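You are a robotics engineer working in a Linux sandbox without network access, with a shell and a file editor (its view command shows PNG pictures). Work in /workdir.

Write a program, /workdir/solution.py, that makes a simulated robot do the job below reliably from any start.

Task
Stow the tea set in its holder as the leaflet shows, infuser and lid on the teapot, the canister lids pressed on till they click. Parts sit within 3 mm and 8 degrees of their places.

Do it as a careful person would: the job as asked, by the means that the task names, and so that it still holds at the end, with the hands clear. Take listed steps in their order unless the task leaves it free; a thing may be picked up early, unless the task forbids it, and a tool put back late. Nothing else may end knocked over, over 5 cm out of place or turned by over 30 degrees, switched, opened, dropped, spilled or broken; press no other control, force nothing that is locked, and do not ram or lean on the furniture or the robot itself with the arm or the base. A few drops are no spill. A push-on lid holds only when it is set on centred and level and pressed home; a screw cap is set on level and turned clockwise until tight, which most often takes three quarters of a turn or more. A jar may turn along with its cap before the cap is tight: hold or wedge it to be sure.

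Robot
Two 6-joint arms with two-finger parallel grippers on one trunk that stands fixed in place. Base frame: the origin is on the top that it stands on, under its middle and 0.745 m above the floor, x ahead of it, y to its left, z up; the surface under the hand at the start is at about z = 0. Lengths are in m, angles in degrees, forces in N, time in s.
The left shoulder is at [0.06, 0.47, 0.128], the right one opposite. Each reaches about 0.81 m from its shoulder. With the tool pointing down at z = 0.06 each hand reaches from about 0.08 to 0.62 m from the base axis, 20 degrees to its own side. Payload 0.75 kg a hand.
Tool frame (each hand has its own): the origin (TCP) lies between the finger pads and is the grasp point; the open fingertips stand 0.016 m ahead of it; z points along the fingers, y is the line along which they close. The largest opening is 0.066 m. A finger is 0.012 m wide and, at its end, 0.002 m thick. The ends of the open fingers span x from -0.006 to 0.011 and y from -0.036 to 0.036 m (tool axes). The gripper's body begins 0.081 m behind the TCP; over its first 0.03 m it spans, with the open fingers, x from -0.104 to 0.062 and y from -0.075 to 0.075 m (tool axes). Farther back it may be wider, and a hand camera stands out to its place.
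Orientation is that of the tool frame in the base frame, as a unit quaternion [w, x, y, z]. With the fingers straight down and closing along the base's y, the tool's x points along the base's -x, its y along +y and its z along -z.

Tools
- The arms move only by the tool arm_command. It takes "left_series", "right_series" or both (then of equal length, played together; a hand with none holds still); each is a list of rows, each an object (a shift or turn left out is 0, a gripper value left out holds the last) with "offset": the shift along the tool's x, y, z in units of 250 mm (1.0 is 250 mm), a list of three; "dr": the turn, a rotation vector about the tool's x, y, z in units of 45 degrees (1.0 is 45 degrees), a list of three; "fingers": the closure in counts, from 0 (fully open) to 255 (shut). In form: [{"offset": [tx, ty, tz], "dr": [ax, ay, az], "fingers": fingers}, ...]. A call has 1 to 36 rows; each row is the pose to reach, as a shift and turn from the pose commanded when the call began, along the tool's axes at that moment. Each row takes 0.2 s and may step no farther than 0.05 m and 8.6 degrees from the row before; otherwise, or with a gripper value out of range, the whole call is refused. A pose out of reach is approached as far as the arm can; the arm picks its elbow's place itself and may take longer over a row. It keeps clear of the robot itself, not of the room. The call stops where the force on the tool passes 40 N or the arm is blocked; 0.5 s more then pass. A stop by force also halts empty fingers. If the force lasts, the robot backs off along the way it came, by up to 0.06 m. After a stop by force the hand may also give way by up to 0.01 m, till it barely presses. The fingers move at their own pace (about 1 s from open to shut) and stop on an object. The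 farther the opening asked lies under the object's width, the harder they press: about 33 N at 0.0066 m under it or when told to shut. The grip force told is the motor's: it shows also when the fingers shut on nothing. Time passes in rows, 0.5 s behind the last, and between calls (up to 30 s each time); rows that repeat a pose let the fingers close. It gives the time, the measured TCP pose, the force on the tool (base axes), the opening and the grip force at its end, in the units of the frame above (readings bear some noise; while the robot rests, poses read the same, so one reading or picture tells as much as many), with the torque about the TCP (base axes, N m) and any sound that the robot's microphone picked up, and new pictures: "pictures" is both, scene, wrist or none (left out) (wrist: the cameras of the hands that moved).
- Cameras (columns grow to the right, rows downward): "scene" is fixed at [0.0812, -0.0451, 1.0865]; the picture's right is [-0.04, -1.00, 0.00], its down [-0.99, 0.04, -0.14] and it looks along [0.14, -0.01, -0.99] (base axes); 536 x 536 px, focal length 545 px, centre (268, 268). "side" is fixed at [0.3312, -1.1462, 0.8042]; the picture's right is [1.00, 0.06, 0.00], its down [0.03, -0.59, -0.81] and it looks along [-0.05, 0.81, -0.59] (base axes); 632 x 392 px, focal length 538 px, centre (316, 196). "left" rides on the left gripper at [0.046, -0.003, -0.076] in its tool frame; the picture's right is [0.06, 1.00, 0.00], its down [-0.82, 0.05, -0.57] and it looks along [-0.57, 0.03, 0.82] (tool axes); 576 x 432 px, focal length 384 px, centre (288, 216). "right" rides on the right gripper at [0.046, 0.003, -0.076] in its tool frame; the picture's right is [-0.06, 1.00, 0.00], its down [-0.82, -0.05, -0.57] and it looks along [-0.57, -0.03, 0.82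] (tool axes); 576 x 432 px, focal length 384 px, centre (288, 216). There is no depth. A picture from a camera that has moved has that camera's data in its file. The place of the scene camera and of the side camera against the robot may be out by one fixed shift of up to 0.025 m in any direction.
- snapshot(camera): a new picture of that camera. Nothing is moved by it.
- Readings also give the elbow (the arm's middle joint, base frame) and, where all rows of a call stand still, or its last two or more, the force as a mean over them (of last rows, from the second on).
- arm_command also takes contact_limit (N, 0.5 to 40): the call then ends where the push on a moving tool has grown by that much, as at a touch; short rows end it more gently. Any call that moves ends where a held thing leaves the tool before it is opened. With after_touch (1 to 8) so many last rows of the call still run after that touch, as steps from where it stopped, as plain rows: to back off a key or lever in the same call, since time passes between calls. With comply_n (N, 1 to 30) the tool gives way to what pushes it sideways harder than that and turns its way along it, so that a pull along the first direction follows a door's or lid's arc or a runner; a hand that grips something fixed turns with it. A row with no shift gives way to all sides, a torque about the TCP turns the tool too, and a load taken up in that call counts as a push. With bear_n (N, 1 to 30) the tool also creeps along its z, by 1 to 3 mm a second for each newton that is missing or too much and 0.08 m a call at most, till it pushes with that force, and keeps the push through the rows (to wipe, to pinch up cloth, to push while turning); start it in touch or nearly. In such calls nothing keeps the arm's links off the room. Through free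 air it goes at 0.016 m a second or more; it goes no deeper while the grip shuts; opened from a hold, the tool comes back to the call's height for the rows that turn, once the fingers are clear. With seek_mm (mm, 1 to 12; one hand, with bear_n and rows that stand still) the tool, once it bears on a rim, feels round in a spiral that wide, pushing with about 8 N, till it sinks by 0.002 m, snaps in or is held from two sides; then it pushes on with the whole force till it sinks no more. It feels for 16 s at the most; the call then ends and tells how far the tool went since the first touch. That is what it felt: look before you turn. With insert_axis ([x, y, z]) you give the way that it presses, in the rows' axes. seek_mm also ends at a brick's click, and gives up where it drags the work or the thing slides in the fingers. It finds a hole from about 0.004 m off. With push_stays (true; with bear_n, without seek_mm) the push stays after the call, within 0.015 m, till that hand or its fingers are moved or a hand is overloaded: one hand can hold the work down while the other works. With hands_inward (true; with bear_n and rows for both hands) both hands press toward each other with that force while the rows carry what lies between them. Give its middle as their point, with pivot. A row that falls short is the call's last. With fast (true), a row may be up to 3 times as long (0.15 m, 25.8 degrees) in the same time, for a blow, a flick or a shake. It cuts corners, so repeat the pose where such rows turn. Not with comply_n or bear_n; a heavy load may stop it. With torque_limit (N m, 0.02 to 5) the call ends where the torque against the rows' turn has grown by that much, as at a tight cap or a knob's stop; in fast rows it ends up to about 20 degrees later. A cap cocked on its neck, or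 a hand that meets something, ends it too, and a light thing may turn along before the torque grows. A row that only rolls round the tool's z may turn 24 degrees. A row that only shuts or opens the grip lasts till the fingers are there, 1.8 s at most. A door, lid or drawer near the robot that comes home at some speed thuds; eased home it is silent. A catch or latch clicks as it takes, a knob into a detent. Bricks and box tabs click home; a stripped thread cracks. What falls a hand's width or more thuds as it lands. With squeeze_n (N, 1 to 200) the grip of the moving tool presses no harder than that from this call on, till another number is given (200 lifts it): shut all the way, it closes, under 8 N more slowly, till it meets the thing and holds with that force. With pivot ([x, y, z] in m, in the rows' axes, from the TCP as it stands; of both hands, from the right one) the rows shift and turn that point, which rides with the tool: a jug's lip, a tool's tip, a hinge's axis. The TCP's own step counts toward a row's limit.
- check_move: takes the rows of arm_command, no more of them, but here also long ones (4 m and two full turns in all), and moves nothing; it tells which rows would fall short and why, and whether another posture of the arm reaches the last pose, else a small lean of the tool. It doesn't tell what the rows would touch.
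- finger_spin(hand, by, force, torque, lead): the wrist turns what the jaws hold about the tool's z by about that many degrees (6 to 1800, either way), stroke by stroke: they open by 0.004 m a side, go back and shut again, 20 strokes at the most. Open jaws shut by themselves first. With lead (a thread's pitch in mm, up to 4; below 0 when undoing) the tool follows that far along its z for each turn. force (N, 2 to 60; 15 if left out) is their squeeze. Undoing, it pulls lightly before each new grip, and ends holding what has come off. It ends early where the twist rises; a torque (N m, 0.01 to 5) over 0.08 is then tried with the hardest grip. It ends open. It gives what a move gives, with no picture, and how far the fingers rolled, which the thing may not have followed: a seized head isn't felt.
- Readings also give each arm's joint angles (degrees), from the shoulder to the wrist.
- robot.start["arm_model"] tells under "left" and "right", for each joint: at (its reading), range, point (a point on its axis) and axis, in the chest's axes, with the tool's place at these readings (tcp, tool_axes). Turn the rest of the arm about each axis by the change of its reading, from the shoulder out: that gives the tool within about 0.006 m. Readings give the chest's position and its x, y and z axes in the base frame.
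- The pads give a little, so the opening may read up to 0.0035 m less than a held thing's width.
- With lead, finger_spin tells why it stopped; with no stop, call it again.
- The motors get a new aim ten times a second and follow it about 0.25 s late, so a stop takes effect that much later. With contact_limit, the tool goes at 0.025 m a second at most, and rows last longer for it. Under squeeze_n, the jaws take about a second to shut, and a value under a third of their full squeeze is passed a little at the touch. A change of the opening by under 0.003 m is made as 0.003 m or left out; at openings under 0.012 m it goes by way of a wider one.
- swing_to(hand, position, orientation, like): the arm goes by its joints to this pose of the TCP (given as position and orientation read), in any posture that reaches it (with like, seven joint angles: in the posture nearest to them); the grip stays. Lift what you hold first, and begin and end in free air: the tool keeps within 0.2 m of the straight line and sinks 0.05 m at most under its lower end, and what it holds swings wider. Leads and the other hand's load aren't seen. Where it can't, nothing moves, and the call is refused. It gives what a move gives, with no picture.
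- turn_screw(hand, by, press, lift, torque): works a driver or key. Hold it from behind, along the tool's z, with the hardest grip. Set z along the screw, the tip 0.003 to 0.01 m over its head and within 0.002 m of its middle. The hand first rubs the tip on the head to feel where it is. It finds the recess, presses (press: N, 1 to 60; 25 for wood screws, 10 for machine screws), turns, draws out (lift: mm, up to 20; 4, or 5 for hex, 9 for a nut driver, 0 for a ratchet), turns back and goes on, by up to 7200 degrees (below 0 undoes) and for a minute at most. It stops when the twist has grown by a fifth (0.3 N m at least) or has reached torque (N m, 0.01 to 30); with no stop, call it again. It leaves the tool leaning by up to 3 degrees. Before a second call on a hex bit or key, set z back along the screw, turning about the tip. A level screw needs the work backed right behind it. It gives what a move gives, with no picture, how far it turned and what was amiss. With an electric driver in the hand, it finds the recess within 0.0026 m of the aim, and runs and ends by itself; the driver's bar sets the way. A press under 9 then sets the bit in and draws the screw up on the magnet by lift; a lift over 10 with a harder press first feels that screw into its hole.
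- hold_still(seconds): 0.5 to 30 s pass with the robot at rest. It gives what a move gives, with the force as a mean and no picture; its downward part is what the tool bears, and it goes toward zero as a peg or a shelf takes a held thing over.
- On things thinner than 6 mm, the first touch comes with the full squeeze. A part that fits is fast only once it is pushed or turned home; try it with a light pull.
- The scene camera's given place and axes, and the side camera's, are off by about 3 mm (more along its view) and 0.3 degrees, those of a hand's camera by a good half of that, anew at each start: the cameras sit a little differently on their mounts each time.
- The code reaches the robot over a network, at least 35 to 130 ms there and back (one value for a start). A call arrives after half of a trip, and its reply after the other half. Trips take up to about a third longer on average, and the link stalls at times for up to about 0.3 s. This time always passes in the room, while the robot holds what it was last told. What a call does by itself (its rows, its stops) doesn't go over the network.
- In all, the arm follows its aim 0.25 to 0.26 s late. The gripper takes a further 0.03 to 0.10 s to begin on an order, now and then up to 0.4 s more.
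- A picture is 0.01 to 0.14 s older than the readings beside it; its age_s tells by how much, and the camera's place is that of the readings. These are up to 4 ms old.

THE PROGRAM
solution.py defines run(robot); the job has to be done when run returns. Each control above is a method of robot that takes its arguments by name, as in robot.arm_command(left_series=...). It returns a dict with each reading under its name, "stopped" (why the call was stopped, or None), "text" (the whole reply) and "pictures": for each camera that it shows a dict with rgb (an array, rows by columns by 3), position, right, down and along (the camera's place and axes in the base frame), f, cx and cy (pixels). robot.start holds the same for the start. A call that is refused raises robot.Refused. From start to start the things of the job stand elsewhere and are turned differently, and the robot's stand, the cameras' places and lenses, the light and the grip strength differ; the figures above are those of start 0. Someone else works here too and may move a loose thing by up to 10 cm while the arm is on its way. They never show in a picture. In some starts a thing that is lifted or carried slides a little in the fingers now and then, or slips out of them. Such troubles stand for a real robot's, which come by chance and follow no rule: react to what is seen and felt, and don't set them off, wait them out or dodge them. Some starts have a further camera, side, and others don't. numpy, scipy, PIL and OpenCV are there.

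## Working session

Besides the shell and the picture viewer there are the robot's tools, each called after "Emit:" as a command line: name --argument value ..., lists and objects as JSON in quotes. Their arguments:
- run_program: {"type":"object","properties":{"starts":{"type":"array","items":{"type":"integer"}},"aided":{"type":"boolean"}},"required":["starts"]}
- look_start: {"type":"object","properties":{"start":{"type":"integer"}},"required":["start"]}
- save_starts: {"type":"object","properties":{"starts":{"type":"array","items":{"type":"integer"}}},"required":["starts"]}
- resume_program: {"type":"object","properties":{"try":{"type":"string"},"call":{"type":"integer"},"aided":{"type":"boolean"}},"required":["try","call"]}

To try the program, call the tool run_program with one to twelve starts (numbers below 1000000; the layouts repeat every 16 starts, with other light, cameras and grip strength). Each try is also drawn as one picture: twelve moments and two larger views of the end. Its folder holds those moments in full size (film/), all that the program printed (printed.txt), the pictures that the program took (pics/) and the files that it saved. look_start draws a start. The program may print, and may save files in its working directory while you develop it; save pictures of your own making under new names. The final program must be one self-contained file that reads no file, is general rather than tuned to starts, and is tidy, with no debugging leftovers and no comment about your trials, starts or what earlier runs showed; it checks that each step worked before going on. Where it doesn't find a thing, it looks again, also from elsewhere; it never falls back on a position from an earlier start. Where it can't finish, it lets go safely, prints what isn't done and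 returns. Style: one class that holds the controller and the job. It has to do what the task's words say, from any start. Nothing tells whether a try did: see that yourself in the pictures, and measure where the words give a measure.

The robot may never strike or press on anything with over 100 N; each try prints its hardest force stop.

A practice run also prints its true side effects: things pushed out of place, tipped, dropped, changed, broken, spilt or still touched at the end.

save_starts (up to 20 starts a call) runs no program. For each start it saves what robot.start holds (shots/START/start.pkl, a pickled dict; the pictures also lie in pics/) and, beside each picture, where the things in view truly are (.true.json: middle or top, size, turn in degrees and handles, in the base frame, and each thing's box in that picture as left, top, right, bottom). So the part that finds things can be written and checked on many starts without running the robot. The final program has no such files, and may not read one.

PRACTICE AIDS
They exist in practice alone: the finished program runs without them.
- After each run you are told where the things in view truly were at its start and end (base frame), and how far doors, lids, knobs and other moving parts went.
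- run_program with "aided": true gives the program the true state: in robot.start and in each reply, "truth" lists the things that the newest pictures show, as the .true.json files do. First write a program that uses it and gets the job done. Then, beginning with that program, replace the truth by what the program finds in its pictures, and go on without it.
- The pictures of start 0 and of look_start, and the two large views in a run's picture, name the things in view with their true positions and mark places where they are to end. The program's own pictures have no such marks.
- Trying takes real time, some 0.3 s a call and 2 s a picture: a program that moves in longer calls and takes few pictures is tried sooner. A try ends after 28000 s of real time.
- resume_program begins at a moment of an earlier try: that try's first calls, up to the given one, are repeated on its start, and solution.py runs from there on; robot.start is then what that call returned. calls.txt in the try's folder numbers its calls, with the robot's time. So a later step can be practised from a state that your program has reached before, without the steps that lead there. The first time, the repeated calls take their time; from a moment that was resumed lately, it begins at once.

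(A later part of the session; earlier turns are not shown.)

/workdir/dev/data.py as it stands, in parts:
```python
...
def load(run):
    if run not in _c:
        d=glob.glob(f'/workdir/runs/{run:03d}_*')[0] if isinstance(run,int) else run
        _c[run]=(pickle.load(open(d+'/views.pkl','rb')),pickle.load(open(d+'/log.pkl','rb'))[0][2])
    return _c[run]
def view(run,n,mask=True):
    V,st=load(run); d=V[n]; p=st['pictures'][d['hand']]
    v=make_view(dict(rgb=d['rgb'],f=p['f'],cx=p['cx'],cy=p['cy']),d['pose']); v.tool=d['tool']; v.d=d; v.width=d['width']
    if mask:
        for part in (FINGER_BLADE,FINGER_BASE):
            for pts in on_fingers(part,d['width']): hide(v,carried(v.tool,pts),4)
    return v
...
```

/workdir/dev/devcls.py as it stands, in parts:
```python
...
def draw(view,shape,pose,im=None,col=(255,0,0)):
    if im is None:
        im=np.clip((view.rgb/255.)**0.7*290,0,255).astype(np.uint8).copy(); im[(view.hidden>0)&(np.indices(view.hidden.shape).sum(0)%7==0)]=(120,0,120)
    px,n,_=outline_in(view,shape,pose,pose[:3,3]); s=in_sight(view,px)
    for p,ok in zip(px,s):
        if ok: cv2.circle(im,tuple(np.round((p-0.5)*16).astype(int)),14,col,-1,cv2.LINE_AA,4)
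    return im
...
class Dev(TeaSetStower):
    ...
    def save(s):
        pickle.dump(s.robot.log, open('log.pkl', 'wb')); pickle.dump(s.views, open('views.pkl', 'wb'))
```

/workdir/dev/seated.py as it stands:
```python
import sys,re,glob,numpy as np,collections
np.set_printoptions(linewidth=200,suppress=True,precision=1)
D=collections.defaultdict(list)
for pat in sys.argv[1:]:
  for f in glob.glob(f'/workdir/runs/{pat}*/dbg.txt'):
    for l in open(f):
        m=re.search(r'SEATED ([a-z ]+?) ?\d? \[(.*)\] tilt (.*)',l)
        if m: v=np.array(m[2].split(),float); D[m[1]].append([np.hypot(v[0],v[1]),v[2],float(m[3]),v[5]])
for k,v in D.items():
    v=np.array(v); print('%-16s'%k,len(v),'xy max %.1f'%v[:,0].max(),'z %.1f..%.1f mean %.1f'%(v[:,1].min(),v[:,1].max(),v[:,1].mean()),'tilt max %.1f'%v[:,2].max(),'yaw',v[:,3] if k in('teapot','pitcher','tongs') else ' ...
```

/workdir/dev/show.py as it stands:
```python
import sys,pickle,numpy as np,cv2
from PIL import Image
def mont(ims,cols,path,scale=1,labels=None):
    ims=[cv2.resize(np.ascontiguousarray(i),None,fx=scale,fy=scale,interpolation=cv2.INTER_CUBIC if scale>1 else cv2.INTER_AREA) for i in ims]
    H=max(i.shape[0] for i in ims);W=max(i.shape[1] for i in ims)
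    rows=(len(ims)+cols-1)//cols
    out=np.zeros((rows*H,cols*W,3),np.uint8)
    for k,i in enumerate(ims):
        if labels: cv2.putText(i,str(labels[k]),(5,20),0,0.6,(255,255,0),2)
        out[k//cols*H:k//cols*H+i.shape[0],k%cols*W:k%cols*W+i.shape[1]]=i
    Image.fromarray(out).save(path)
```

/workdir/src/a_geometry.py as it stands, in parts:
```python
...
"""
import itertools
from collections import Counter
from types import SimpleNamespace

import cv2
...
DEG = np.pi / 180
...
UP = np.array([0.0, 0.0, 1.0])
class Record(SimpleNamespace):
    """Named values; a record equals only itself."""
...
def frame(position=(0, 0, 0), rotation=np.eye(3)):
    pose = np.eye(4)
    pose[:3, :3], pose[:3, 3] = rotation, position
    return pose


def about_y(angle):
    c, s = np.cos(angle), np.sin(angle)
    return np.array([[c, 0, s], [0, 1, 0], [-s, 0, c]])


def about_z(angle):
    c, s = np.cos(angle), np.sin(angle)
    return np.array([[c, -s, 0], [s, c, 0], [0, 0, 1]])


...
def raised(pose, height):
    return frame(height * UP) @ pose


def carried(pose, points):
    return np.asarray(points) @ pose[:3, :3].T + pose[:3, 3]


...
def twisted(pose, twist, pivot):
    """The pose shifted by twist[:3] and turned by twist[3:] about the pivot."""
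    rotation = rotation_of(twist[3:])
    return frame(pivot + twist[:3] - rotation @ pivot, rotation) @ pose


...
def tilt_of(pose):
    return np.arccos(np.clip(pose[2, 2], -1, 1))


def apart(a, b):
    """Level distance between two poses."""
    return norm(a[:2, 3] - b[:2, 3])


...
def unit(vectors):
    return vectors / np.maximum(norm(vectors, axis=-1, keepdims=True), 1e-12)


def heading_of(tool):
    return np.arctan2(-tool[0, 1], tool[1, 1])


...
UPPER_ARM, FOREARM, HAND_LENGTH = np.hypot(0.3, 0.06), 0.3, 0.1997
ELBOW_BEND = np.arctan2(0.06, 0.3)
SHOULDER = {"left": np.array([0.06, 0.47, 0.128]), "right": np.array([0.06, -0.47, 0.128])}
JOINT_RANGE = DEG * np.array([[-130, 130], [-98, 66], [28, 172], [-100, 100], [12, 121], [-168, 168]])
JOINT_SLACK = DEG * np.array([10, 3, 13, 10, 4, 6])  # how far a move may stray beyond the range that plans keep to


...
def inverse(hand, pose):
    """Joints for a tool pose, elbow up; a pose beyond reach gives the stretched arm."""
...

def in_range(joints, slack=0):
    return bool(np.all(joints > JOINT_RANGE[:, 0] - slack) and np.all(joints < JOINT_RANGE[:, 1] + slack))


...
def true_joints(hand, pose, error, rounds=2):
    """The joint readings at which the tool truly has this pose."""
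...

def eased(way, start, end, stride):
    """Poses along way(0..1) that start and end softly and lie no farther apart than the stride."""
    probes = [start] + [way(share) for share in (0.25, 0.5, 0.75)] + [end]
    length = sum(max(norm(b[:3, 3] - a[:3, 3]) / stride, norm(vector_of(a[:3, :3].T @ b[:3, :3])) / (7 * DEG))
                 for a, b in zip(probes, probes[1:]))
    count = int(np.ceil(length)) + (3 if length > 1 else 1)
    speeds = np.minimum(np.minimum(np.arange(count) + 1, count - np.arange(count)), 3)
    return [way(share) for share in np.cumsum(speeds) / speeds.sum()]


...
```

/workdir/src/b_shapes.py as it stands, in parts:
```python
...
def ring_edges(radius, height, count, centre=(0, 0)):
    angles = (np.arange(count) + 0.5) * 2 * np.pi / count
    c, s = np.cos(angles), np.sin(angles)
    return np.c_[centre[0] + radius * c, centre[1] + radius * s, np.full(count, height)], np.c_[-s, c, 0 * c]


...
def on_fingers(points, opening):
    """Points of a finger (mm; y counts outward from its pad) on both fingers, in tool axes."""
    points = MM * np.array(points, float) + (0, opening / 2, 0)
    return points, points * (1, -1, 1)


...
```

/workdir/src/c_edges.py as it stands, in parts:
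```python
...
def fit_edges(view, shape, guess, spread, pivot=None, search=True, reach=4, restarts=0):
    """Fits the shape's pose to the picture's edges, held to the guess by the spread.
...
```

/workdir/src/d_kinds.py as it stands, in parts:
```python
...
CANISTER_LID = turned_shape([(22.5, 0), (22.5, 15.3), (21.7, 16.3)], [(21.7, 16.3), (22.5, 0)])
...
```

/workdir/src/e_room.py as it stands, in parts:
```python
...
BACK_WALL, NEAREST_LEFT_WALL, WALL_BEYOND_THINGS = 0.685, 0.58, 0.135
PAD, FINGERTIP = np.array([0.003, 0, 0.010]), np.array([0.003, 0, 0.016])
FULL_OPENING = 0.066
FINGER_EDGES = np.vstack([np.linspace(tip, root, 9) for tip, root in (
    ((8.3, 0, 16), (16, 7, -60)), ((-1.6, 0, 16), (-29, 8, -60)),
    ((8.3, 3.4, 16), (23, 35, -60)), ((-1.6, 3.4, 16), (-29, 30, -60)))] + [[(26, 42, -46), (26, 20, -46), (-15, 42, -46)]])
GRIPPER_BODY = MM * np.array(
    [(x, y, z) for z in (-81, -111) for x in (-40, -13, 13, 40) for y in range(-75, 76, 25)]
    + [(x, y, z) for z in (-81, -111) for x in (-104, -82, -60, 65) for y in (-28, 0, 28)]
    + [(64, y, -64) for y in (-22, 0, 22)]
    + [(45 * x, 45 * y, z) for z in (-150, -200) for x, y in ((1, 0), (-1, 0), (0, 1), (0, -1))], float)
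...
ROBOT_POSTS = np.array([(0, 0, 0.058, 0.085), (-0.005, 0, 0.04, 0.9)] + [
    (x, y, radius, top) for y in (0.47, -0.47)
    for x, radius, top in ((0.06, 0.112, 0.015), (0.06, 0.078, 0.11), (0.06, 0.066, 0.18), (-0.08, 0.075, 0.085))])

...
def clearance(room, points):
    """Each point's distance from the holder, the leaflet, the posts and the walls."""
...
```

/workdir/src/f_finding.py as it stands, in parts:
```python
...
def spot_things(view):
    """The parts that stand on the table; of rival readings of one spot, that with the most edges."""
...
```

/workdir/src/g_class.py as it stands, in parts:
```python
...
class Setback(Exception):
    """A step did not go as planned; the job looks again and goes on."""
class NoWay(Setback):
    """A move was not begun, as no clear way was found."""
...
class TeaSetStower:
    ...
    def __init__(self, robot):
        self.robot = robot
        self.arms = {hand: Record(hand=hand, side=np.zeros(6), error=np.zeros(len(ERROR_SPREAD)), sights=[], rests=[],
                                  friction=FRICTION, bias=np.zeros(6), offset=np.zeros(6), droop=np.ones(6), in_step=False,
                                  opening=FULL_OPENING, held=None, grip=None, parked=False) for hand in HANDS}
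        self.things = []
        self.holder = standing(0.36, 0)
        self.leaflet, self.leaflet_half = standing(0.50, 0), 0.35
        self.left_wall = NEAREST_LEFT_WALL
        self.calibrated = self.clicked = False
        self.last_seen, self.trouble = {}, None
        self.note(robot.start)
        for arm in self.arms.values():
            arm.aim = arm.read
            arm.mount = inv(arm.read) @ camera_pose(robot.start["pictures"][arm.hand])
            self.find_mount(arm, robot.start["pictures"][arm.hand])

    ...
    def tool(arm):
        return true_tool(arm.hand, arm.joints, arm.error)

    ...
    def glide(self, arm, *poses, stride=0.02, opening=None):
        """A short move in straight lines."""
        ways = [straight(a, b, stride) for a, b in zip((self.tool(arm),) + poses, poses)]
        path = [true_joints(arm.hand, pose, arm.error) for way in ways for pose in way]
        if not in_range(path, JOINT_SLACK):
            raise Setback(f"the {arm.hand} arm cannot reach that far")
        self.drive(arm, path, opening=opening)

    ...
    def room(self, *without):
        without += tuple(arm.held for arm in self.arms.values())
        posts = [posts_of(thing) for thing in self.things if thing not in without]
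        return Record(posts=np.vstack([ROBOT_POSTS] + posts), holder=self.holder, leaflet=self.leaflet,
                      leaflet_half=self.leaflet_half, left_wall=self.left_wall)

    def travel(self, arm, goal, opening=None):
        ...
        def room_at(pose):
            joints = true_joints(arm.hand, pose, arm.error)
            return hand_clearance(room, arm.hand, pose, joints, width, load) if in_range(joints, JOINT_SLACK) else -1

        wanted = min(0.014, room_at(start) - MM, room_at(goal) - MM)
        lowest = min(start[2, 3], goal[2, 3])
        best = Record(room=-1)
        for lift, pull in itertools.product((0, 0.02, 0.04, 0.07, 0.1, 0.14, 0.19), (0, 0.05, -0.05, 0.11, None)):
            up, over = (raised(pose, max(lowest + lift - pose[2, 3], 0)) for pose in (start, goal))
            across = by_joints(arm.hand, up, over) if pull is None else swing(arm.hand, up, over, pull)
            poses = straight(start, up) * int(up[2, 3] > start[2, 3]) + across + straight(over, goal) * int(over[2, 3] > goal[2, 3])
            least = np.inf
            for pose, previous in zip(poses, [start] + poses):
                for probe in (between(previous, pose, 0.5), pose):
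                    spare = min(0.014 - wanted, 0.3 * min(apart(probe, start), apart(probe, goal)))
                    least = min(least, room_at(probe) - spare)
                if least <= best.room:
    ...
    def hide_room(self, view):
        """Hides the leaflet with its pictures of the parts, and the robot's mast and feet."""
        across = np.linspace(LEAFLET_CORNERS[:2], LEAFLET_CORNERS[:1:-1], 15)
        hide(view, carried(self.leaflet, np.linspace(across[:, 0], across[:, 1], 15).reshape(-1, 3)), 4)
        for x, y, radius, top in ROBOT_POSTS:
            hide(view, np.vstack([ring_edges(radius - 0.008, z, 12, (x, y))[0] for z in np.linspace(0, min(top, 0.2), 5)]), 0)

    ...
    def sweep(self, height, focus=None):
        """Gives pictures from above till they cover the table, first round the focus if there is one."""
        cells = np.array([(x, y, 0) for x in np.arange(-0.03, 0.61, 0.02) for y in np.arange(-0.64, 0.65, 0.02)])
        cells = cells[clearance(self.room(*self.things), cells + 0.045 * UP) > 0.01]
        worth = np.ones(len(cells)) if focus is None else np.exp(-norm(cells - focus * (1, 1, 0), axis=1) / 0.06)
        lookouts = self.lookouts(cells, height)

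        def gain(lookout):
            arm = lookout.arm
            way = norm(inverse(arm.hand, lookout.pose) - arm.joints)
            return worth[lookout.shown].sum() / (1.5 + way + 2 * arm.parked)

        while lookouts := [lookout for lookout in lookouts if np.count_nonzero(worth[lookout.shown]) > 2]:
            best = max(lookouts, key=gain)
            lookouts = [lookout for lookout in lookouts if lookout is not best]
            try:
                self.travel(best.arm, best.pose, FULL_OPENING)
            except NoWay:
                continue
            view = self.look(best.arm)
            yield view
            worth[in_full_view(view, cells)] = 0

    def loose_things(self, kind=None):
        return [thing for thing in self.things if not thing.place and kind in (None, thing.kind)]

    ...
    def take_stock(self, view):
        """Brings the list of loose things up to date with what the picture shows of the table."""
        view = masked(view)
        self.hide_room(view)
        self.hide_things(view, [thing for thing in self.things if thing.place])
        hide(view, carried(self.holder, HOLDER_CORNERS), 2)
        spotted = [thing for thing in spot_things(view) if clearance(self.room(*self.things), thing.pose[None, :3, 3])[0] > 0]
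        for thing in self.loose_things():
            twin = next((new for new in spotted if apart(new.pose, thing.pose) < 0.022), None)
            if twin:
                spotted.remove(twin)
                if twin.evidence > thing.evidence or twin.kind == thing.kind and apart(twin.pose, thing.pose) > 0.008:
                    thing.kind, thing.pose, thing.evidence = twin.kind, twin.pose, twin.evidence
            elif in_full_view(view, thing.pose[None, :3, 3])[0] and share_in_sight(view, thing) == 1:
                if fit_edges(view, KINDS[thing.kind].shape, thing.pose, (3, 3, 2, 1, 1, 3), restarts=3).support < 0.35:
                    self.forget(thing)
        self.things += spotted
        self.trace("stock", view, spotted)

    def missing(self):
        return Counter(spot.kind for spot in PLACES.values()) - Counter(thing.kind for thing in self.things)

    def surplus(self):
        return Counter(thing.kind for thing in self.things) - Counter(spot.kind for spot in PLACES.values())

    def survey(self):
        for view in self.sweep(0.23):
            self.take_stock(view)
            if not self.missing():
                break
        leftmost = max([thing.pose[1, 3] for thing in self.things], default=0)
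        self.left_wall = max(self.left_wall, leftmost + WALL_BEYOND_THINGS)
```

```bash
cd /workdir; cat dev/refine.py | head -20; cat dev/core.py | head; cat > dev/t27.py <<'E'
import pickle,glob,sys
exec(''.join(open(f).read() for f in sorted(glob.glob('/workdir/src/[a-y]_*.py'))))
np.set_printoptions(linewidth=200,suppress=True,precision=1)
L=pickle.load(open('/workdir/runs/021_start10/log.pkl','rb'))
for n in (308,309,316):
    name,kw,r=L[n]; w,x,y,z=r['right_orientation']; T=frame(r['right_position'],Rotation.from_quat([x,y,z,w]).as_matrix())
    j=inverse('right',T); print(n,j/DEG,T[:3,3]*1e3,heading_of(T)/DEG,np.arccos(-T[2,2])/DEG,r['right_grip_width'])
    body=carried(T,GRIPPER_BODY); fing=carried(T,np.vstack(on_fingers(FINGER_EDGES,r['right_grip_width'])))
    for nm,P,Q in(('body',body,GRIPPER_BODY),('fing',fing,np.vstack(on_fingers(FINGER_EDGES,r['right_grip_width'])))):
      for p in ROBOT_POSTS[-4:]:
        g=np.array([norm(P[:,:2]-p[:2],axis=1)-p[2],P[:,2]-p[3]]); d=np.where(g.max(0)>0,norm(np.maximum(g,0),axis=0),g.max(0)); i=d.argmin(); print('  ',nm,p*1e3,'%.1f'%(d[i]*1e3),Q[i]*1e3,P[i]*1e3)
    ua=about_z(j[0])@about_y(j[1]+ELBOW_BEND)[:,2]; al=np.clip((body-SHOULDER['right'])@ua,0,UPPER_ARM); print('  upper arm',norm(body-SHOULDER['right']-np.outer(al,ua),axis=1).min()*1e3)
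E
python dev/t27.py; grep -n "^ 30[2-9]" runs/021_start10/dbg.txt | cut -c1-200
```

```text
from core import *
import pickle
np.set_printoptions(linewidth=200,suppress=True,precision=2)
def tool_of(r,h): q=r[h+'_orientation']; return frame(r[h+'_position'],Rotation.from_quat([*q[1:],q[0]]).as_matrix())
def refine(x,sig,pix,views,reaches=(8,6,4,3,3,2,2),rising=False):
    """pix(x,k,ctx)->(pixels,normals,ctx) ; fixed point count for given ctx"""
    x=np.array(x,float); x0=x.copy(); sig=np.array(sig,float)
    for reach in reaches:
        A=[];b=[];w=[]
        for k,v in enumerate(views):
            p,n,ctx=pix(x,k,None); s=in_sight(v,p)
            if s.sum()<3: continue
            off,cl=nearest_edges(v,p[s],n[s],reach,rising)
            J=np.zeros((s.sum(),len(x)))
            for j in range(len(x)):
                if ctx is not None and 'used' in ctx and j not in ctx['used']: continue
                d=np.zeros(len(x)); d[j]=1e-3*sig[j]; J[:,j]=((pix(x+d,k,ctx)[0]-p)[s]*n[s]).sum(1)/1e-3
            A.append(J);b.append(off);w.append(cl)
        A=np.vstack(A);b=np.concatenate(b);w=np.concatenate(w); st=np.zeros(len(x))
        for sc in (.6,.4,.3):
import glob
exec(compile("".join(open(f).read() for f in sorted(glob.glob("/workdir/src/[a-y]_*.py"))),"solution","exec"))
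def draw(view,shape,pose,scale=2,im=None,col=(255,0,0),gamma=0.6):
    if im is None: im=cv2.resize(np.clip((view.rgb/255.)**gamma*280,0,255).astype(np.uint8),None,fx=scale,fy=scale,interpolation=cv2.INTER_CUBIC)
    px,n,_=outline_in(view,shape,pose,pose[:3,3]); s=in_sight(view,px)
    for p,ok in zip(px,s):
        if np.all(abs(p)<3000): cv2.circle(im,tuple(np.round((p*scale-0.5)*16).astype(int)),16,col if ok else (90,90,255),-1,cv2.LINE_AA,4)
    return im
def crop(view,pose,im,scale,half,h=0.02):
    c=project(view,carried(pose,[0,0,h]))*scale; x,y=int(c[0]),int(c[1]); P=cv2.copyMakeBorder(im,half,half,half,half,cv2.BORDER_CONSTANT)
213: 304  522.2 holder sup 0.98 n 42 [ 0.15  0.07  0.02 -0.02 -0.03 -0.04]
214: 304  522.2 thing sup 0.91 n 92 [ 0.45 -0.25  0.01  0.58 -0.14  0.  ] tilt 0.4
215: 304  522.2 SEATED aroma cup 2 [  0.76   0.26   0.38   0.07  -0.39 -15.38] tilt 0.4
216: 304  522.2 ===== PLAN aroma cup 3 [ 193.53 -408.13    0.23] right effort 0.7 lean 0  cpu 28
217: 306  526.5 thing sup 0.85 n 92 [-0.21  0.74  0.99 -0.01 -0.12  0.  ] tilt 0.1
218: 308  528.5 thing sup 0.77 n 93 [ 0.34 -0.53 -0.18 -0.07 -0.05 -0.  ] tilt 0.2
219: 308  528.5 steer [ 0.25 -0.86 -0.66]
221: 309  530.2 SETBACK the right arm was stopped: out of reachTraceback (most recent call last):
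  File "/workdir/dev/t27.py", line 6, in <module>
    name,kw,r=L[n]; w,x,y,z=r['right_orientation']; T=frame(r['right_position'],Rotation.from_quat([x,y,z,w]).as_matrix())
                            ~^^^^^^^^^^^^^^^^^^^^^
KeyError: 'right_orientation'
```

```bash
cd /workdir; sed -i 's/(308,309,316)/(307,309,316)/' dev/t27.py; python dev/t27.py
```

```text
307 [ 23.1 -33.5 149.9   0.8  65.9  36.3] [ 192.4 -410.8   78.3] -13.536288451497034 2.4733410233962627 0.048
   body [  60. -470.  112.   15.] 129.8 [ 64.   0. -64.] [ 133.  -395.5  144.8]
   body [  60. -470.   78.  110.] 36.1 [ 64. -22. -64.] [ 127.8 -416.9  145.2]
   body [  60. -470.   66.  180.] 13.6 [ 40. -75. -81.] [ 139.5 -473.9  162. ]
   body [ -80. -470.   75.   85.] 151.9 [ 64. -22. -64.] [ 127.8 -416.9  145.2]
   fing [  60. -470.  112.   15.] 49.1 [  8.3 -27.4  16. ] [ 177.2 -435.6   63.1]
   fing [  60. -470.   78.  110.] 22.6 [ 26. -66. -46.] [ 153.7 -468.6  126.3]
   fing [  60. -470.   66.  180.] 27.7 [ 26. -66. -46.] [ 153.7 -468.6  126.3]
   fing [ -80. -470.   75.   85.] 164.0 [ 26. -66. -46.] [ 153.7 -468.6  126.3]
  upper arm 86.39402488538128
309 [ 23.3 -31.5 151.7   0.9  62.3  36.4] [ 192.2 -410.2   64.8] -13.535155165278692 2.584899789974558 0.048
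   body [  60. -470.  112.   15.] 116.5 [ 64.   0. -64.] [ 132.9 -394.9  131.5]
   body [  60. -470.   78.  110.] 23.4 [ 64. -22. -64.] [ 127.8 -416.3  131.8]
   body [  60. -470.   66.  180.] 13.5 [ 40. -75. -81.] [ 139.4 -473.3  148.6]
   body [ -80. -470.   75.   85.] 147.2 [ 64. -22. -64.] [ 127.8 -416.3  131.8]
   fing [  60. -470.  112.   15.] 36.0 [  8.3 -27.4  16. ] [ 177.  -435.    49.6]
   fing [  60. -470.   78.  110.] 15.8 [ 26. -66. -46.] [ 153.6 -468.   112.9]
   fing [  60. -470.   66.  180.] 27.6 [ 26. -66. -46.] [ 153.6 -468.   112.9]
   fing [ -80. -470.   75.   85.] 161.0 [ 26. -66. -46.] [ 153.6 -468.   112.9]
  upper arm 82.11742435703509
316 [ 22.8 -32.3 151.5   1.1  63.2  35.7] [ 191.  -411.1   67.6] -13.42514782113012 2.657802956628596 0.048
   body [  60. -470.  112.   15.] 119.4 [ 64.   0. -64.] [ 131.8 -396.2  134.4]
   body [  60. -470.   78.  110.] 25.6 [ 64. -22. -64.] [ 126.7 -417.6  134.7]
   body [  60. -470.   66.  180.] 12.6 [ 40. -75. -81.] [ 138.5 -474.7  151.2]
   body [ -80. -470.   75.   85.] 146.9 [ 64. -22. -64.] [ 126.7 -417.6  134.7]
   fing [  60. -470.  112.   15.] 38.3 [  8.3 -27.4  16. ] [ 175.8 -435.8   52.3]
   fing [  60. -470.   78.  110.] 15.5 [ 26. -66. -46.] [ 152.5 -469.2  115.5]
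   fing [  60. -470.   66.  180.] 26.6 [ 26. -66. -46.] [ 152.5 -469.2  115.5]
   fing [ -80. -470.   75.   85.] 160.5 [ 26. -66. -46.] [ 152.5 -469.2  115.5]
  upper arm 81.96229555827168
```

```bash
cd /workdir; grep -n "PLAN tongs" -A40 runs/021_start11/dbg.txt | cut -c1-200; cat > dev/t28.py <<'E'
import pickle,glob,sys
exec(''.join(open(f).read() for f in sorted(glob.glob('/workdir/src/[a-y]_*.py'))))
np.set_printoptions(linewidth=200,suppress=True,precision=1)
L=pickle.load(open('/workdir/runs/021_start11/log.pkl','rb'))
for n in range(505,len(L)):
    name,kw,r=L[n]
    if r.get('truth'):
        print(n,name,[(t['name'],np.array(t['centre'])*1e3) for t in r['truth'] if 'tasting' in t['name'] and 0.25<t['centre'][0]<0.37 and t['centre'][2]>0.03])
E
python dev/t28.py | cut -c1-260 | tail -22
```

```text
384: 556  996.9 ===== PLAN tongs [ 72.07 153.84  -0.41] left effort 12.7 lean 10  cpu 72
385- 559 1008.0 thing sup 0.84 n 148 [-1.08  1.12  0.02 -0.01  0.03 -0.03] tilt 0.1
386- 561 1010.3 thing sup 0.85 n 148 [-0.03  0.31 -0.05  0.02  0.05 -0.02] tilt 0.1
387- 561 1010.3 steer [ 1.37 -1.07  0.77]
388- 562 1011.6 steer [0.24 0.28 0.03]
389- 565 1015.9 gripped tongs w 9.7 [-1.49 -1.67  1.06  0.32 -0.04 -0.12]
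390- 568 1024.5 thing sup 0.79 n 109 [ 0.44  0.43  0.94  0.02 -0.68  0.41] tilt 0.4
391- 568 1024.5 holder None
392- 570 1026.6 thing sup 0.81 n 108 [-0.78 -0.18  0.31 -0.16  0.02  0.25] tilt 0.4
393- 570 1026.6 holder None
394- 570 1026.6 steer [-1.05 -0.11 12.66 -0.94  0.06 12.68]
395- 571 1029.1 lowered to 1.0 [ 1.26  0.19  1.39 -0.51  0.11  0.05] F [0.0, -0.1, 1.8] w 9.7
396- 572 1030.3 lowered to -2.0 [ 1.47  0.2   0.59 -0.47 -0.11  0.03] F [-1.3, -0.1, 11.5] w 9.7
397- 576 1035.2 holder sup 0.77 n 56 [ 0.27  0.2   0.21 -0.03 -0.03 -0.09]
398- 576 1035.2 thing sup 0.79 n 148 [ 0.3  -0.1  -1.35  0.21  0.4  -0.08] tilt 0.1
399- 576 1035.2 SEATED tongs [ 1.62  0.62 -0.97 -0.14  0.07  0.04] tilt 0.2
557 arm_command [('tasting cup', array([328., 237.,  34.])), ('tasting cup', array([328., 163.,  34.])), ('tasting cup', array([327.,  15.,  34.])), ('tasting cup', array([327.,  90.,  34.]))]
558 arm_command [('tasting cup', array([328., 237.,  34.])), ('tasting cup', array([328., 163.,  34.])), ('tasting cup', array([327.,  15.,  34.])), ('tasting cup', array([327.,  90.,  34.]))]
559 snapshot [('tasting cup', array([328., 237.,  34.])), ('tasting cup', array([328., 163.,  34.])), ('tasting cup', array([327.,  15.,  34.])), ('tasting cup', array([327.,  90.,  34.]))]
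560 arm_command [('tasting cup', array([328., 237.,  34.])), ('tasting cup', array([328., 163.,  34.])), ('tasting cup', array([327.,  15.,  34.])), ('tasting cup', array([327.,  90.,  34.]))]
561 snapshot [('tasting cup', array([328., 237.,  34.])), ('tasting cup', array([328., 163.,  34.])), ('tasting cup', array([327.,  15.,  34.])), ('tasting cup', array([327.,  90.,  34.]))]
562 arm_command [('tasting cup', array([328., 237.,  34.])), ('tasting cup', array([328., 163.,  34.])), ('tasting cup', array([327.,  15.,  34.])), ('tasting cup', array([327.,  90.,  34.]))]
563 arm_command [('tasting cup', array([328., 237.,  34.])), ('tasting cup', array([328., 163.,  34.])), ('tasting cup', array([327.,  15.,  34.])), ('tasting cup', array([327.,  90.,  34.]))]
564 arm_command [('tasting cup', array([328., 237.,  34.])), ('tasting cup', array([328., 163.,  34.])), ('tasting cup', array([327.,  15.,  34.])), ('tasting cup', array([327.,  90.,  34.]))]
565 arm_command [('tasting cup', array([328., 237.,  34.])), ('tasting cup', array([328., 163.,  34.])), ('tasting cup', array([327.,  15.,  34.])), ('tasting cup', array([327.,  90.,  34.]))]
566 arm_command [('tasting cup', array([328., 237.,  34.])), ('tasting cup', array([328., 163.,  34.])), ('tasting cup', array([327.,  15.,  34.])), ('tasting cup', array([327.,  90.,  34.]))]
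567 arm_command [('tasting cup', array([328., 237.,  34.])), ('tasting cup', array([328., 163.,  34.])), ('tasting cup', array([327.,  15.,  34.])), ('tasting cup', array([327.,  90.,  34.]))]
568 snapshot [('tasting cup', array([328., 237.,  34.])), ('tasting cup', array([328., 163.,  34.])), ('tasting cup', array([327.,  15.,  34.])), ('tasting cup', array([327.,  90.,  34.]))]
569 arm_command [('tasting cup', array([328., 237.,  34.])), ('tasting cup', array([328., 163.,  34.])), ('tasting cup', array([327.,  15.,  34.])), ('tasting cup', array([327.,  90.,  34.]))]
570 snapshot [('tasting cup', array([328., 237.,  34.])), ('tasting cup', array([328., 163.,  34.])), ('tasting cup', array([327.,  15.,  34.])), ('tasting cup', array([327.,  90.,  34.]))]
571 arm_command [('tasting cup', array([328., 237.,  34.])), ('tasting cup', array([328., 163.,  34.])), ('tasting cup', array([327.,  15.,  34.])), ('tasting cup', array([327.,  90.,  34.]))]
572 arm_command [('tasting cup', array([328., 237.,  34.])), ('tasting cup', array([328., 163.,  34.])), ('tasting cup', array([327.,  15.,  34.])), ('tasting cup', array([327.,  90.,  34.]))]
573 arm_command [('tasting cup', array([328., 237.,  34.])), ('tasting cup', array([328., 163.,  34.])), ('tasting cup', array([327.,  15.,  34.])), ('tasting cup', array([327.,  90.,  34.]))]
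574 arm_command [('tasting cup', array([328., 237.,  34.])), ('tasting cup', array([328., 163.,  34.])), ('tasting cup', array([327.,  15.,  34.])), ('tasting cup', array([327.,  90.,  34.]))]
575 arm_command [('tasting cup', array([328., 237.,  34.])), ('tasting cup', array([326., 163.,  37.])), ('tasting cup', array([327.,  15.,  34.])), ('tasting cup', array([327.,  90.,  34.]))]
576 snapshot [('tasting cup', array([328., 237.,  34.])), ('tasting cup', array([326., 163.,  37.])), ('tasting cup', array([327.,  15.,  34.])), ('tasting cup', array([327.,  90.,  34.]))]
577 arm_command [('tasting cup', array([328., 237.,  34.])), ('tasting cup', array([326., 163.,  37.])), ('tasting cup', array([327.,  15.,  34.])), ('tasting cup', array([327.,  90.,  34.]))]
578 arm_command [('tasting cup', array([328., 237.,  34.])), ('tasting cup', array([326., 163.,  37.])), ('tasting cup', array([327.,  15.,  34.])), ('tasting cup', array([327.,  90.,  34.]))]
```

```bash
cd /workdir; python dev/seated.py 019 020 021; grep -c "holder None" runs/021_*/dbg.txt; for d in runs/021_*; do awk '/PLAN/{n=$5" "$6} /holder None/{print n}' $d/dbg.txt; done | sed 's/\[.*//' | sort | uniq -c; grep -n "^ 22[0-4]" runs/021_start8/dbg.txt | cut -c1-160
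```

```text
teapot           15 xy max 1.5 z 0.4..1.1 mean 0.8 tilt max 0.7 yaw [ 0.4 -0.6 -0.1 -0.9 -0.2 -0.7 -0.1  0.4  0.7 -0.7 -0.5 -1.1 -0.4 -0.2 -0.1]
infuser          15 xy max 1.7 z -0.2..1.1 mean 0.5 tilt max 0.9 yaw 
teapot lid       15 xy max 2.4 z -0.9..2.9 mean 0.1 tilt max 2.3 yaw 
pitcher          16 xy max 1.7 z -3.0..0.9 mean -0.0 tilt max 2.7 yaw [-0.3  0.1 -0.1 -1.3 -0.3 -0.3  0.6 -3.5 -0.3  0.9  0.2  0.2 -0.8  0.1 -0.2  0.5]
black canister   14 xy max 1.4 z -1.3..-0.0 mean -0.4 tilt max 2.2 yaw 
gold canister    13 xy max 1.5 z -0.9..1.4 mean 0.3 tilt max 1.7 yaw 
black lid        14 xy max 1.8 z -0.6..1.8 mean 0.3 tilt max 2.8 yaw 
gold lid         13 xy max 1.9 z 0.1..1.4 mean 0.7 tilt max 1.7 yaw 
aroma cup        55 xy max 1.8 z -0.1..0.9 mean 0.3 tilt max 1.2 yaw 
tasting cup      57 xy max 1.8 z 0.0..3.7 mean 0.5 tilt max 4.5 yaw 
tongs            13 xy max 2.6 z -1.0..5.3 mean 1.9 tilt max 4.6 yaw [ 0.8 -0.6  0.1  0.5 -0.3  0.2  0.  -0.4  0.4  0.1 -0.1  0.2 -0.1]
runs/021_start10/dbg.txt:2
runs/021_start11/dbg.txt:4
runs/021_start12/dbg.txt:0
runs/021_start14/dbg.txt:0
runs/021_start6/dbg.txt:0
runs/021_start7/dbg.txt:4
runs/021_start8/dbg.txt:5
runs/021_start9/dbg.txt:3
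      5 black lid
      1 gold canister
      7 gold lid
      5 tongs 
158: 221  363.0 gripped black lid w 44.3 [ 0.17 -0.12  1.03  0.17 -0.24  0.38]
159: 224  372.7 thing sup 0.60 n 73 [ 0.22  0.13 -0.48  0.3  -0.26 -0.  ] tilt 0.6
160: 224  372.7 thing sup 0.65 n 84 [ 1.94  0.71  2.06  3.27 -9.45  0.  ] tilt 10.2
161: 224  372.7 thing sup 0.66 n 84 [-1.15 -0.01  2.3  -0.36  7.21 -0.  ] tilt 16.9
162: 224  372.7 thing sup 0.66 n 82 [ 0.6   0.26  1.79  0.35 -0.51  0.  ] tilt 10.8
163: 224  372.7 thing sup 0.65 n 83 [ 0.14  0.23  2.39  1.42 -1.79 -0.  ] tilt 17.7
164: 224  372.7 thing sup 0.62 n 83 [-0.51 -0.44  1.85 -5.03  5.92 -0.  ] tilt 13.7
165: 224  372.7 thing sup 0.53 n 84 [ 4.77  0.89 -0.96 -0.26 -5.65  0.  ] tilt 26.4
166: 224  372.7 thing sup 0.50 n 70 [-1.17 -0.21  1.27  2.02  0.22 -0.  ] tilt 32.6
167: 224  372.7 thing sup 0.55 n 66 [ 2.1   0.24  1.81 -1.82 -2.84  0.  ] tilt 42.6
168: 224  372.7 thing sup 0.44 n 65 [-1.4  -0.54  1.33 -0.64 -0.75 -0.  ] tilt 45.8
169: 224  372.7 holder sup 0.89 n 51 [-0.27  0.87  0.31  0.02  0.02 -0.  ]
170: 224  372.7 SETBACK the right arm cannot reach that far
```

```bash
cd /workdir; cat > dev/t29.py <<'E'
from data import *
from PIL import Image
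import re
ims=[]
for d in sorted(glob.glob('/workdir/runs/021_*')):
    V,st=load(d)
    ns=[n for n,x in V.items() if x['held']=='black lid']
    if not ns: continue
    n=ns[0]; v=view(d,n); G=v.tool@v.d['grip']; pad=carried(v.tool,PAD)
    fit=fit_edges(v,CANISTER_LID,G,(2,2,2,3,3,0),pad,reach=5,restarts=12)
    res=[]
    for sw in (0,10,-10,20,-20):
        g=twisted(G,np.r_[0,0,0,sw*DEG*v.tool[:3,1]],pad); f=fit_edges(v,CANISTER_LID,g,(4,4,5,5,5,0),pad,reach=5,restarts=12); res.append('%.2f/%.0f'%(f.support,tilt_of(f.pose)/DEG))
    print(d[-7:],n,'%.2f'%fit.support,res)
    im=draw(v,CANISTER_LID,fit.pose,scale=1.0); ims.append(im[:330,60:516])
while len(ims)%4: ims.append(ims[0]*0)
Image.fromarray(np.vstack([np.hstack(ims[i:i+4]) for i in range(0,len(ims),4)])).save('/workdir/v/a.png')
E
cd dev; python t29.py
```

```text
start10 207 0.83 ['0.83/1', '0.75/2', '0.74/3', '0.56/18', '0.51/11']
start11 340 0.83 ['0.83/0', '0.49/15', '0.67/2', '0.43/19', '0.46/18']
start14 185 0.80 ['0.80/1', '0.80/1', '0.68/3', '0.49/15', '0.44/13']
_start6 209 0.83 ['0.83/1', '0.66/12', '0.76/4', '0.55/23', '0.53/17']
_start7 240 0.85 ['0.85/1', '0.85/1', '0.78/3', '0.42/23', '0.51/18']
_start8 224 0.60 ['0.65/10', '0.66/17', '0.66/11', '0.65/18', '0.62/14']
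_start9 210 0.81 ['0.81/0', '0.81/0', '0.81/0', '0.47/17', '0.58/9']
```

View /workdir/v/a.png

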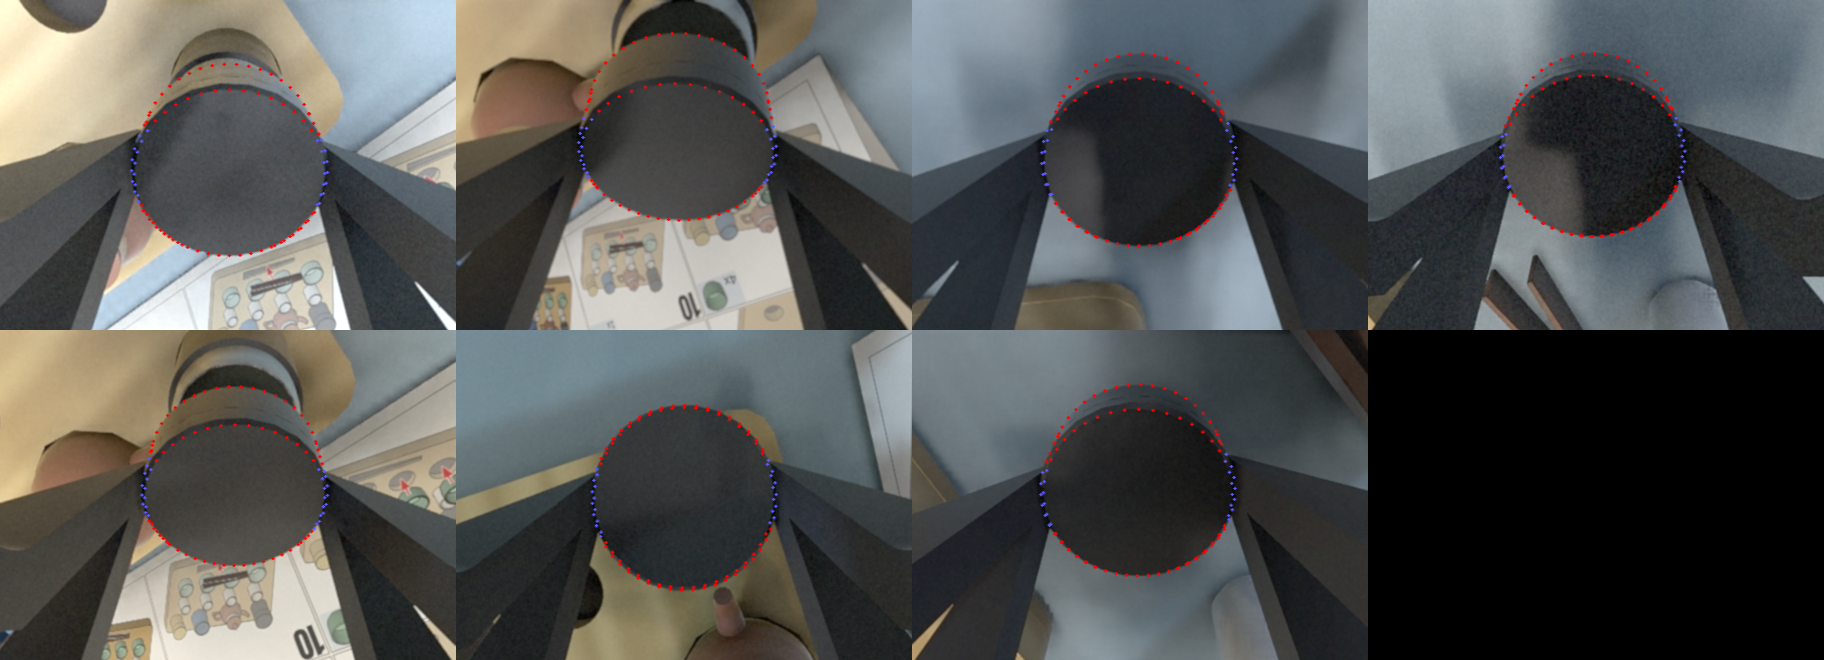

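```bash
cd /workdir; cp -r src src_021; python - <<'E'
import re
def sub(f,a,b,n=1):
    s=open('src/'+f).read(); assert s.count(a)>=1,(f,a); assert n is None or s.count(a)==n,(f,a,s.count(a)); open('src/'+f,'w').write(s.replace(a,b))
G='a_geometry.py'
sub(G,'''JOINT_RANGE = DEG * np.array([[-130, 130], [-98, 66], [28, 172], [-100, 100], [12, 121], [-168, 168]])
JOINT_SLACK = DEG * np.array([10, 3, 13, 10, 4, 6])  # how far a move may stray beyond the range that plans keep to
''','''# Plans keep to the easy range of the joints; the moves that carry them out may use the full range.
EASY_RANGE = DEG * np.array([[-130, 130], [-98, 66], [28, 172], [-100, 100], [12, 121], [-168, 168]])
FULL_RANGE = DEG * np.array([[-140, 140], [-101, 69], [15, 176], [-110, 110], [8, 125], [-174, 174]])
''')
sub(G,'''def in_range(joints, slack=0):
    return bool(np.all(joints > JOINT_RANGE[:, 0] - slack) and np.all(joints < JOINT_RANGE[:, 1] + slack))
''','''def in_range(joints, limits=EASY_RANGE):
    return bool(np.all(joints > limits[:, 0]) and np.all(joints < limits[:, 1]))
''')
sub(G,'''def eased(way''','''def lifted(arm, pose, height):
    """The pose raised, and drawn toward the shoulder where the arm would have to stretch too far."""
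    pose, inward = raised(pose, height), unit((SHOULDER[arm.hand] - pose[:3, 3]) * (1, 1, 0))
    for _ in range(25 if height > 0 else 0):
        if true_joints(arm.hand, pose, arm.error)[2] > EASY_RANGE[2, 0]:
            break
        pose = frame(0.004 * inward) @ pose
    return pose


def eased(way''')
sub(G,'import itertools\nfrom collections import Counter\n','import itertools\nfrom collections import Counter\nfrom contextlib import suppress\n')
R='e_room.py'
sub(R,'(0.06, 0.078, 0.11), (0.06, 0.066, 0.18), (-0.08, 0.075, 0.085)','(0.06, 0.088, 0.12), (0.06, 0.076, 0.19), (-0.08, 0.085, 0.095)')
C='g_class.py'
sub(C,'''        if not in_range(path, JOINT_SLACK):
            raise Setback(''','''        if not in_range(path, FULL_RANGE):
            raise NoWay(''')
sub(C,'in_range(joints, JOINT_SLACK)','in_range(joints, FULL_RANGE)')
sub(C,'up, over = (raised(pose, max(lowest + lift - pose[2, 3], 0)) for pose in (start, goal))','up, over = (lifted(arm, pose, max(lowest + lift - pose[2, 3], 0)) for pose in (start, goal))')
sub(C,'self.last_seen, self.trouble = {}, None','self.last_seen, self.tried, self.trouble, self.attempt = {}, [], None, 0')
sub(C,'ring_edges(radius - 0.008, z','ring_edges(radius - 0.012, z')
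sub(C,'''        spotted = [thing for thing in spot_things(view) if clearance(self.room(*self.things), thing.pose[None, :3, 3])[0] > 0]
''','''        spotted = [thing for thing in spot_things(view) if self.on_table(thing.pose[None, :3, 3])[0]]
''')
sub(C,'''                if twin.evidence > thing.evidence or twin.kind == thing.kind and apart(twin.pose, thing.pose) > 0.008:
                    thing.kind,''','''                clearer, moved = twin.evidence > thing.evidence, apart(twin.pose, thing.pose) > 0.008
                if (clearer or moved) if twin.kind == thing.kind else (
                        clearer and (twin.kind in self.missing() or thing.kind in self.surplus())):
                    thing.kind,''')
sub(C,'''        cells = np.array([(x, y, 0) for x in np.arange(-0.03, 0.61, 0.02) for y in np.arange(-0.64, 0.65, 0.02)])
        cells = cells[clearance(self.room(*self.things), cells + 0.045 * UP) > 0.01]
''','''        cells = TABLE_CELLS[clearance(self.room(*self.things), TABLE_CELLS + 0.045 * UP) > 0.01]
''')
sub(C,'''    def loose_things(''','''    def on_table(self, spots):
        """Whether each spot lies where a thing can stand on the table."""
        near = np.all((spots > TABLE_CELLS.min(0) - 0.03) & (spots < TABLE_CELLS.max(0) + 0.03), 1)
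        return near & (clearance(Record(**{**vars(self.room(*self.things)), "left_wall": np.inf}), spots) > 0)

    def loose_things(''')
sub(C,'''        self.things += spotted
''','''        self.things += spotted
        self.left_wall = max([self.left_wall] + [thing.pose[1, 3] + WALL_BEYOND_THINGS for thing in spotted])
''')
sub(C,'''                break
        leftmost = max([thing.pose[1, 3] for thing in self.things], default=0)
        self.left_wall = max(self.left_wall, leftmost + WALL_BEYOND_THINGS)
''','''                break
''')
sub(R,'PAD, FINGERTIP =','TABLE_CELLS = np.array([(x, y, 0) for x in np.arange(-0.03, 0.63, 0.02) for y in np.arange(-0.64, 0.65, 0.02)])\nPAD, FINGERTIP =')
E
grep -n "left_wall\|WALL" src/*.py | cut -c1-170; python - <<'E'
import json,glob,numpy as np
for s in range(16):
    f=glob.glob(f'/workdir/shots/{s}/**/*scene*.true.json',recursive=True)
    T=json.load(open(f[0])); T=T if isinstance(T,list) else T.get('things',T)
    P=np.array([t['centre'] for t in T]); print(s,len(T),P.min(0),P.max(0))
E
```

```text
src/e_room.py:5:BACK_WALL, NEAREST_LEFT_WALL, WALL_BEYOND_THINGS = 0.685, 0.58, 0.135
src/e_room.py:45:    return np.min([posts.min(1), leaflet, holder, BACK_WALL - points[:, 0], room.left_wall - points[:, 1]], 0)
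src/e_room.py:64:            clearance(room, forearm).min() - 0.04, room.left_wall - elbow[1] - 0.065,
src/g_class.py:28:        self.left_wall = NEAREST_LEFT_WALL
src/g_class.py:132:                      leaflet_half=self.leaflet_half, left_wall=self.left_wall)
src/g_class.py:321:        return near & (clearance(Record(**{**vars(self.room(*self.things)), "left_wall": np.inf}), spots) > 0)
src/g_class.py:349:        self.left_wall = max([self.left_wall] + [thing.pose[1, 3] + WALL_BEYOND_THINGS for thing in spotted])
0 16 [ 0.003 -0.441  0.008] [0.541 0.357 0.03 ]
1 16 [ 0.044 -0.483  0.008] [0.433 0.514 0.03 ]
2 16 [-0.013 -0.509  0.008] [0.558 0.519 0.03 ]
3 16 [-0.001 -0.454  0.008] [0.472 0.438 0.03 ]
4 16 [ 0.109 -0.52   0.008] [0.478 0.415 0.03 ]
5 16 [ 0.029 -0.592  0.008] [0.536 0.432 0.03 ]
6 16 [ 0.013 -0.448  0.008] [0.383 0.462 0.03 ]
7 16 [ 0.062 -0.297  0.008] [0.505 0.57  0.03 ]
8 16 [ 0.059 -0.565  0.008] [0.491 0.321 0.03 ]
9 16 [ 0.005 -0.359  0.008] [0.482 0.528 0.03 ]
10 16 [ 0.026 -0.505  0.008] [0.556 0.488 0.03 ]
11 16 [ 0.07  -0.374  0.008] [0.481 0.583 0.03 ]
12 16 [ 0.067 -0.238  0.008] [0.48  0.582 0.03 ]
13 16 [ 0.064 -0.362  0.008] [0.532 0.394 0.03 ]
14 16 [ 0.106 -0.353  0.008] [0.551 0.509 0.03 ]
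15 16 [ 0.072 -0.345  0.008] [0.474 0.565 0.03 ]
```

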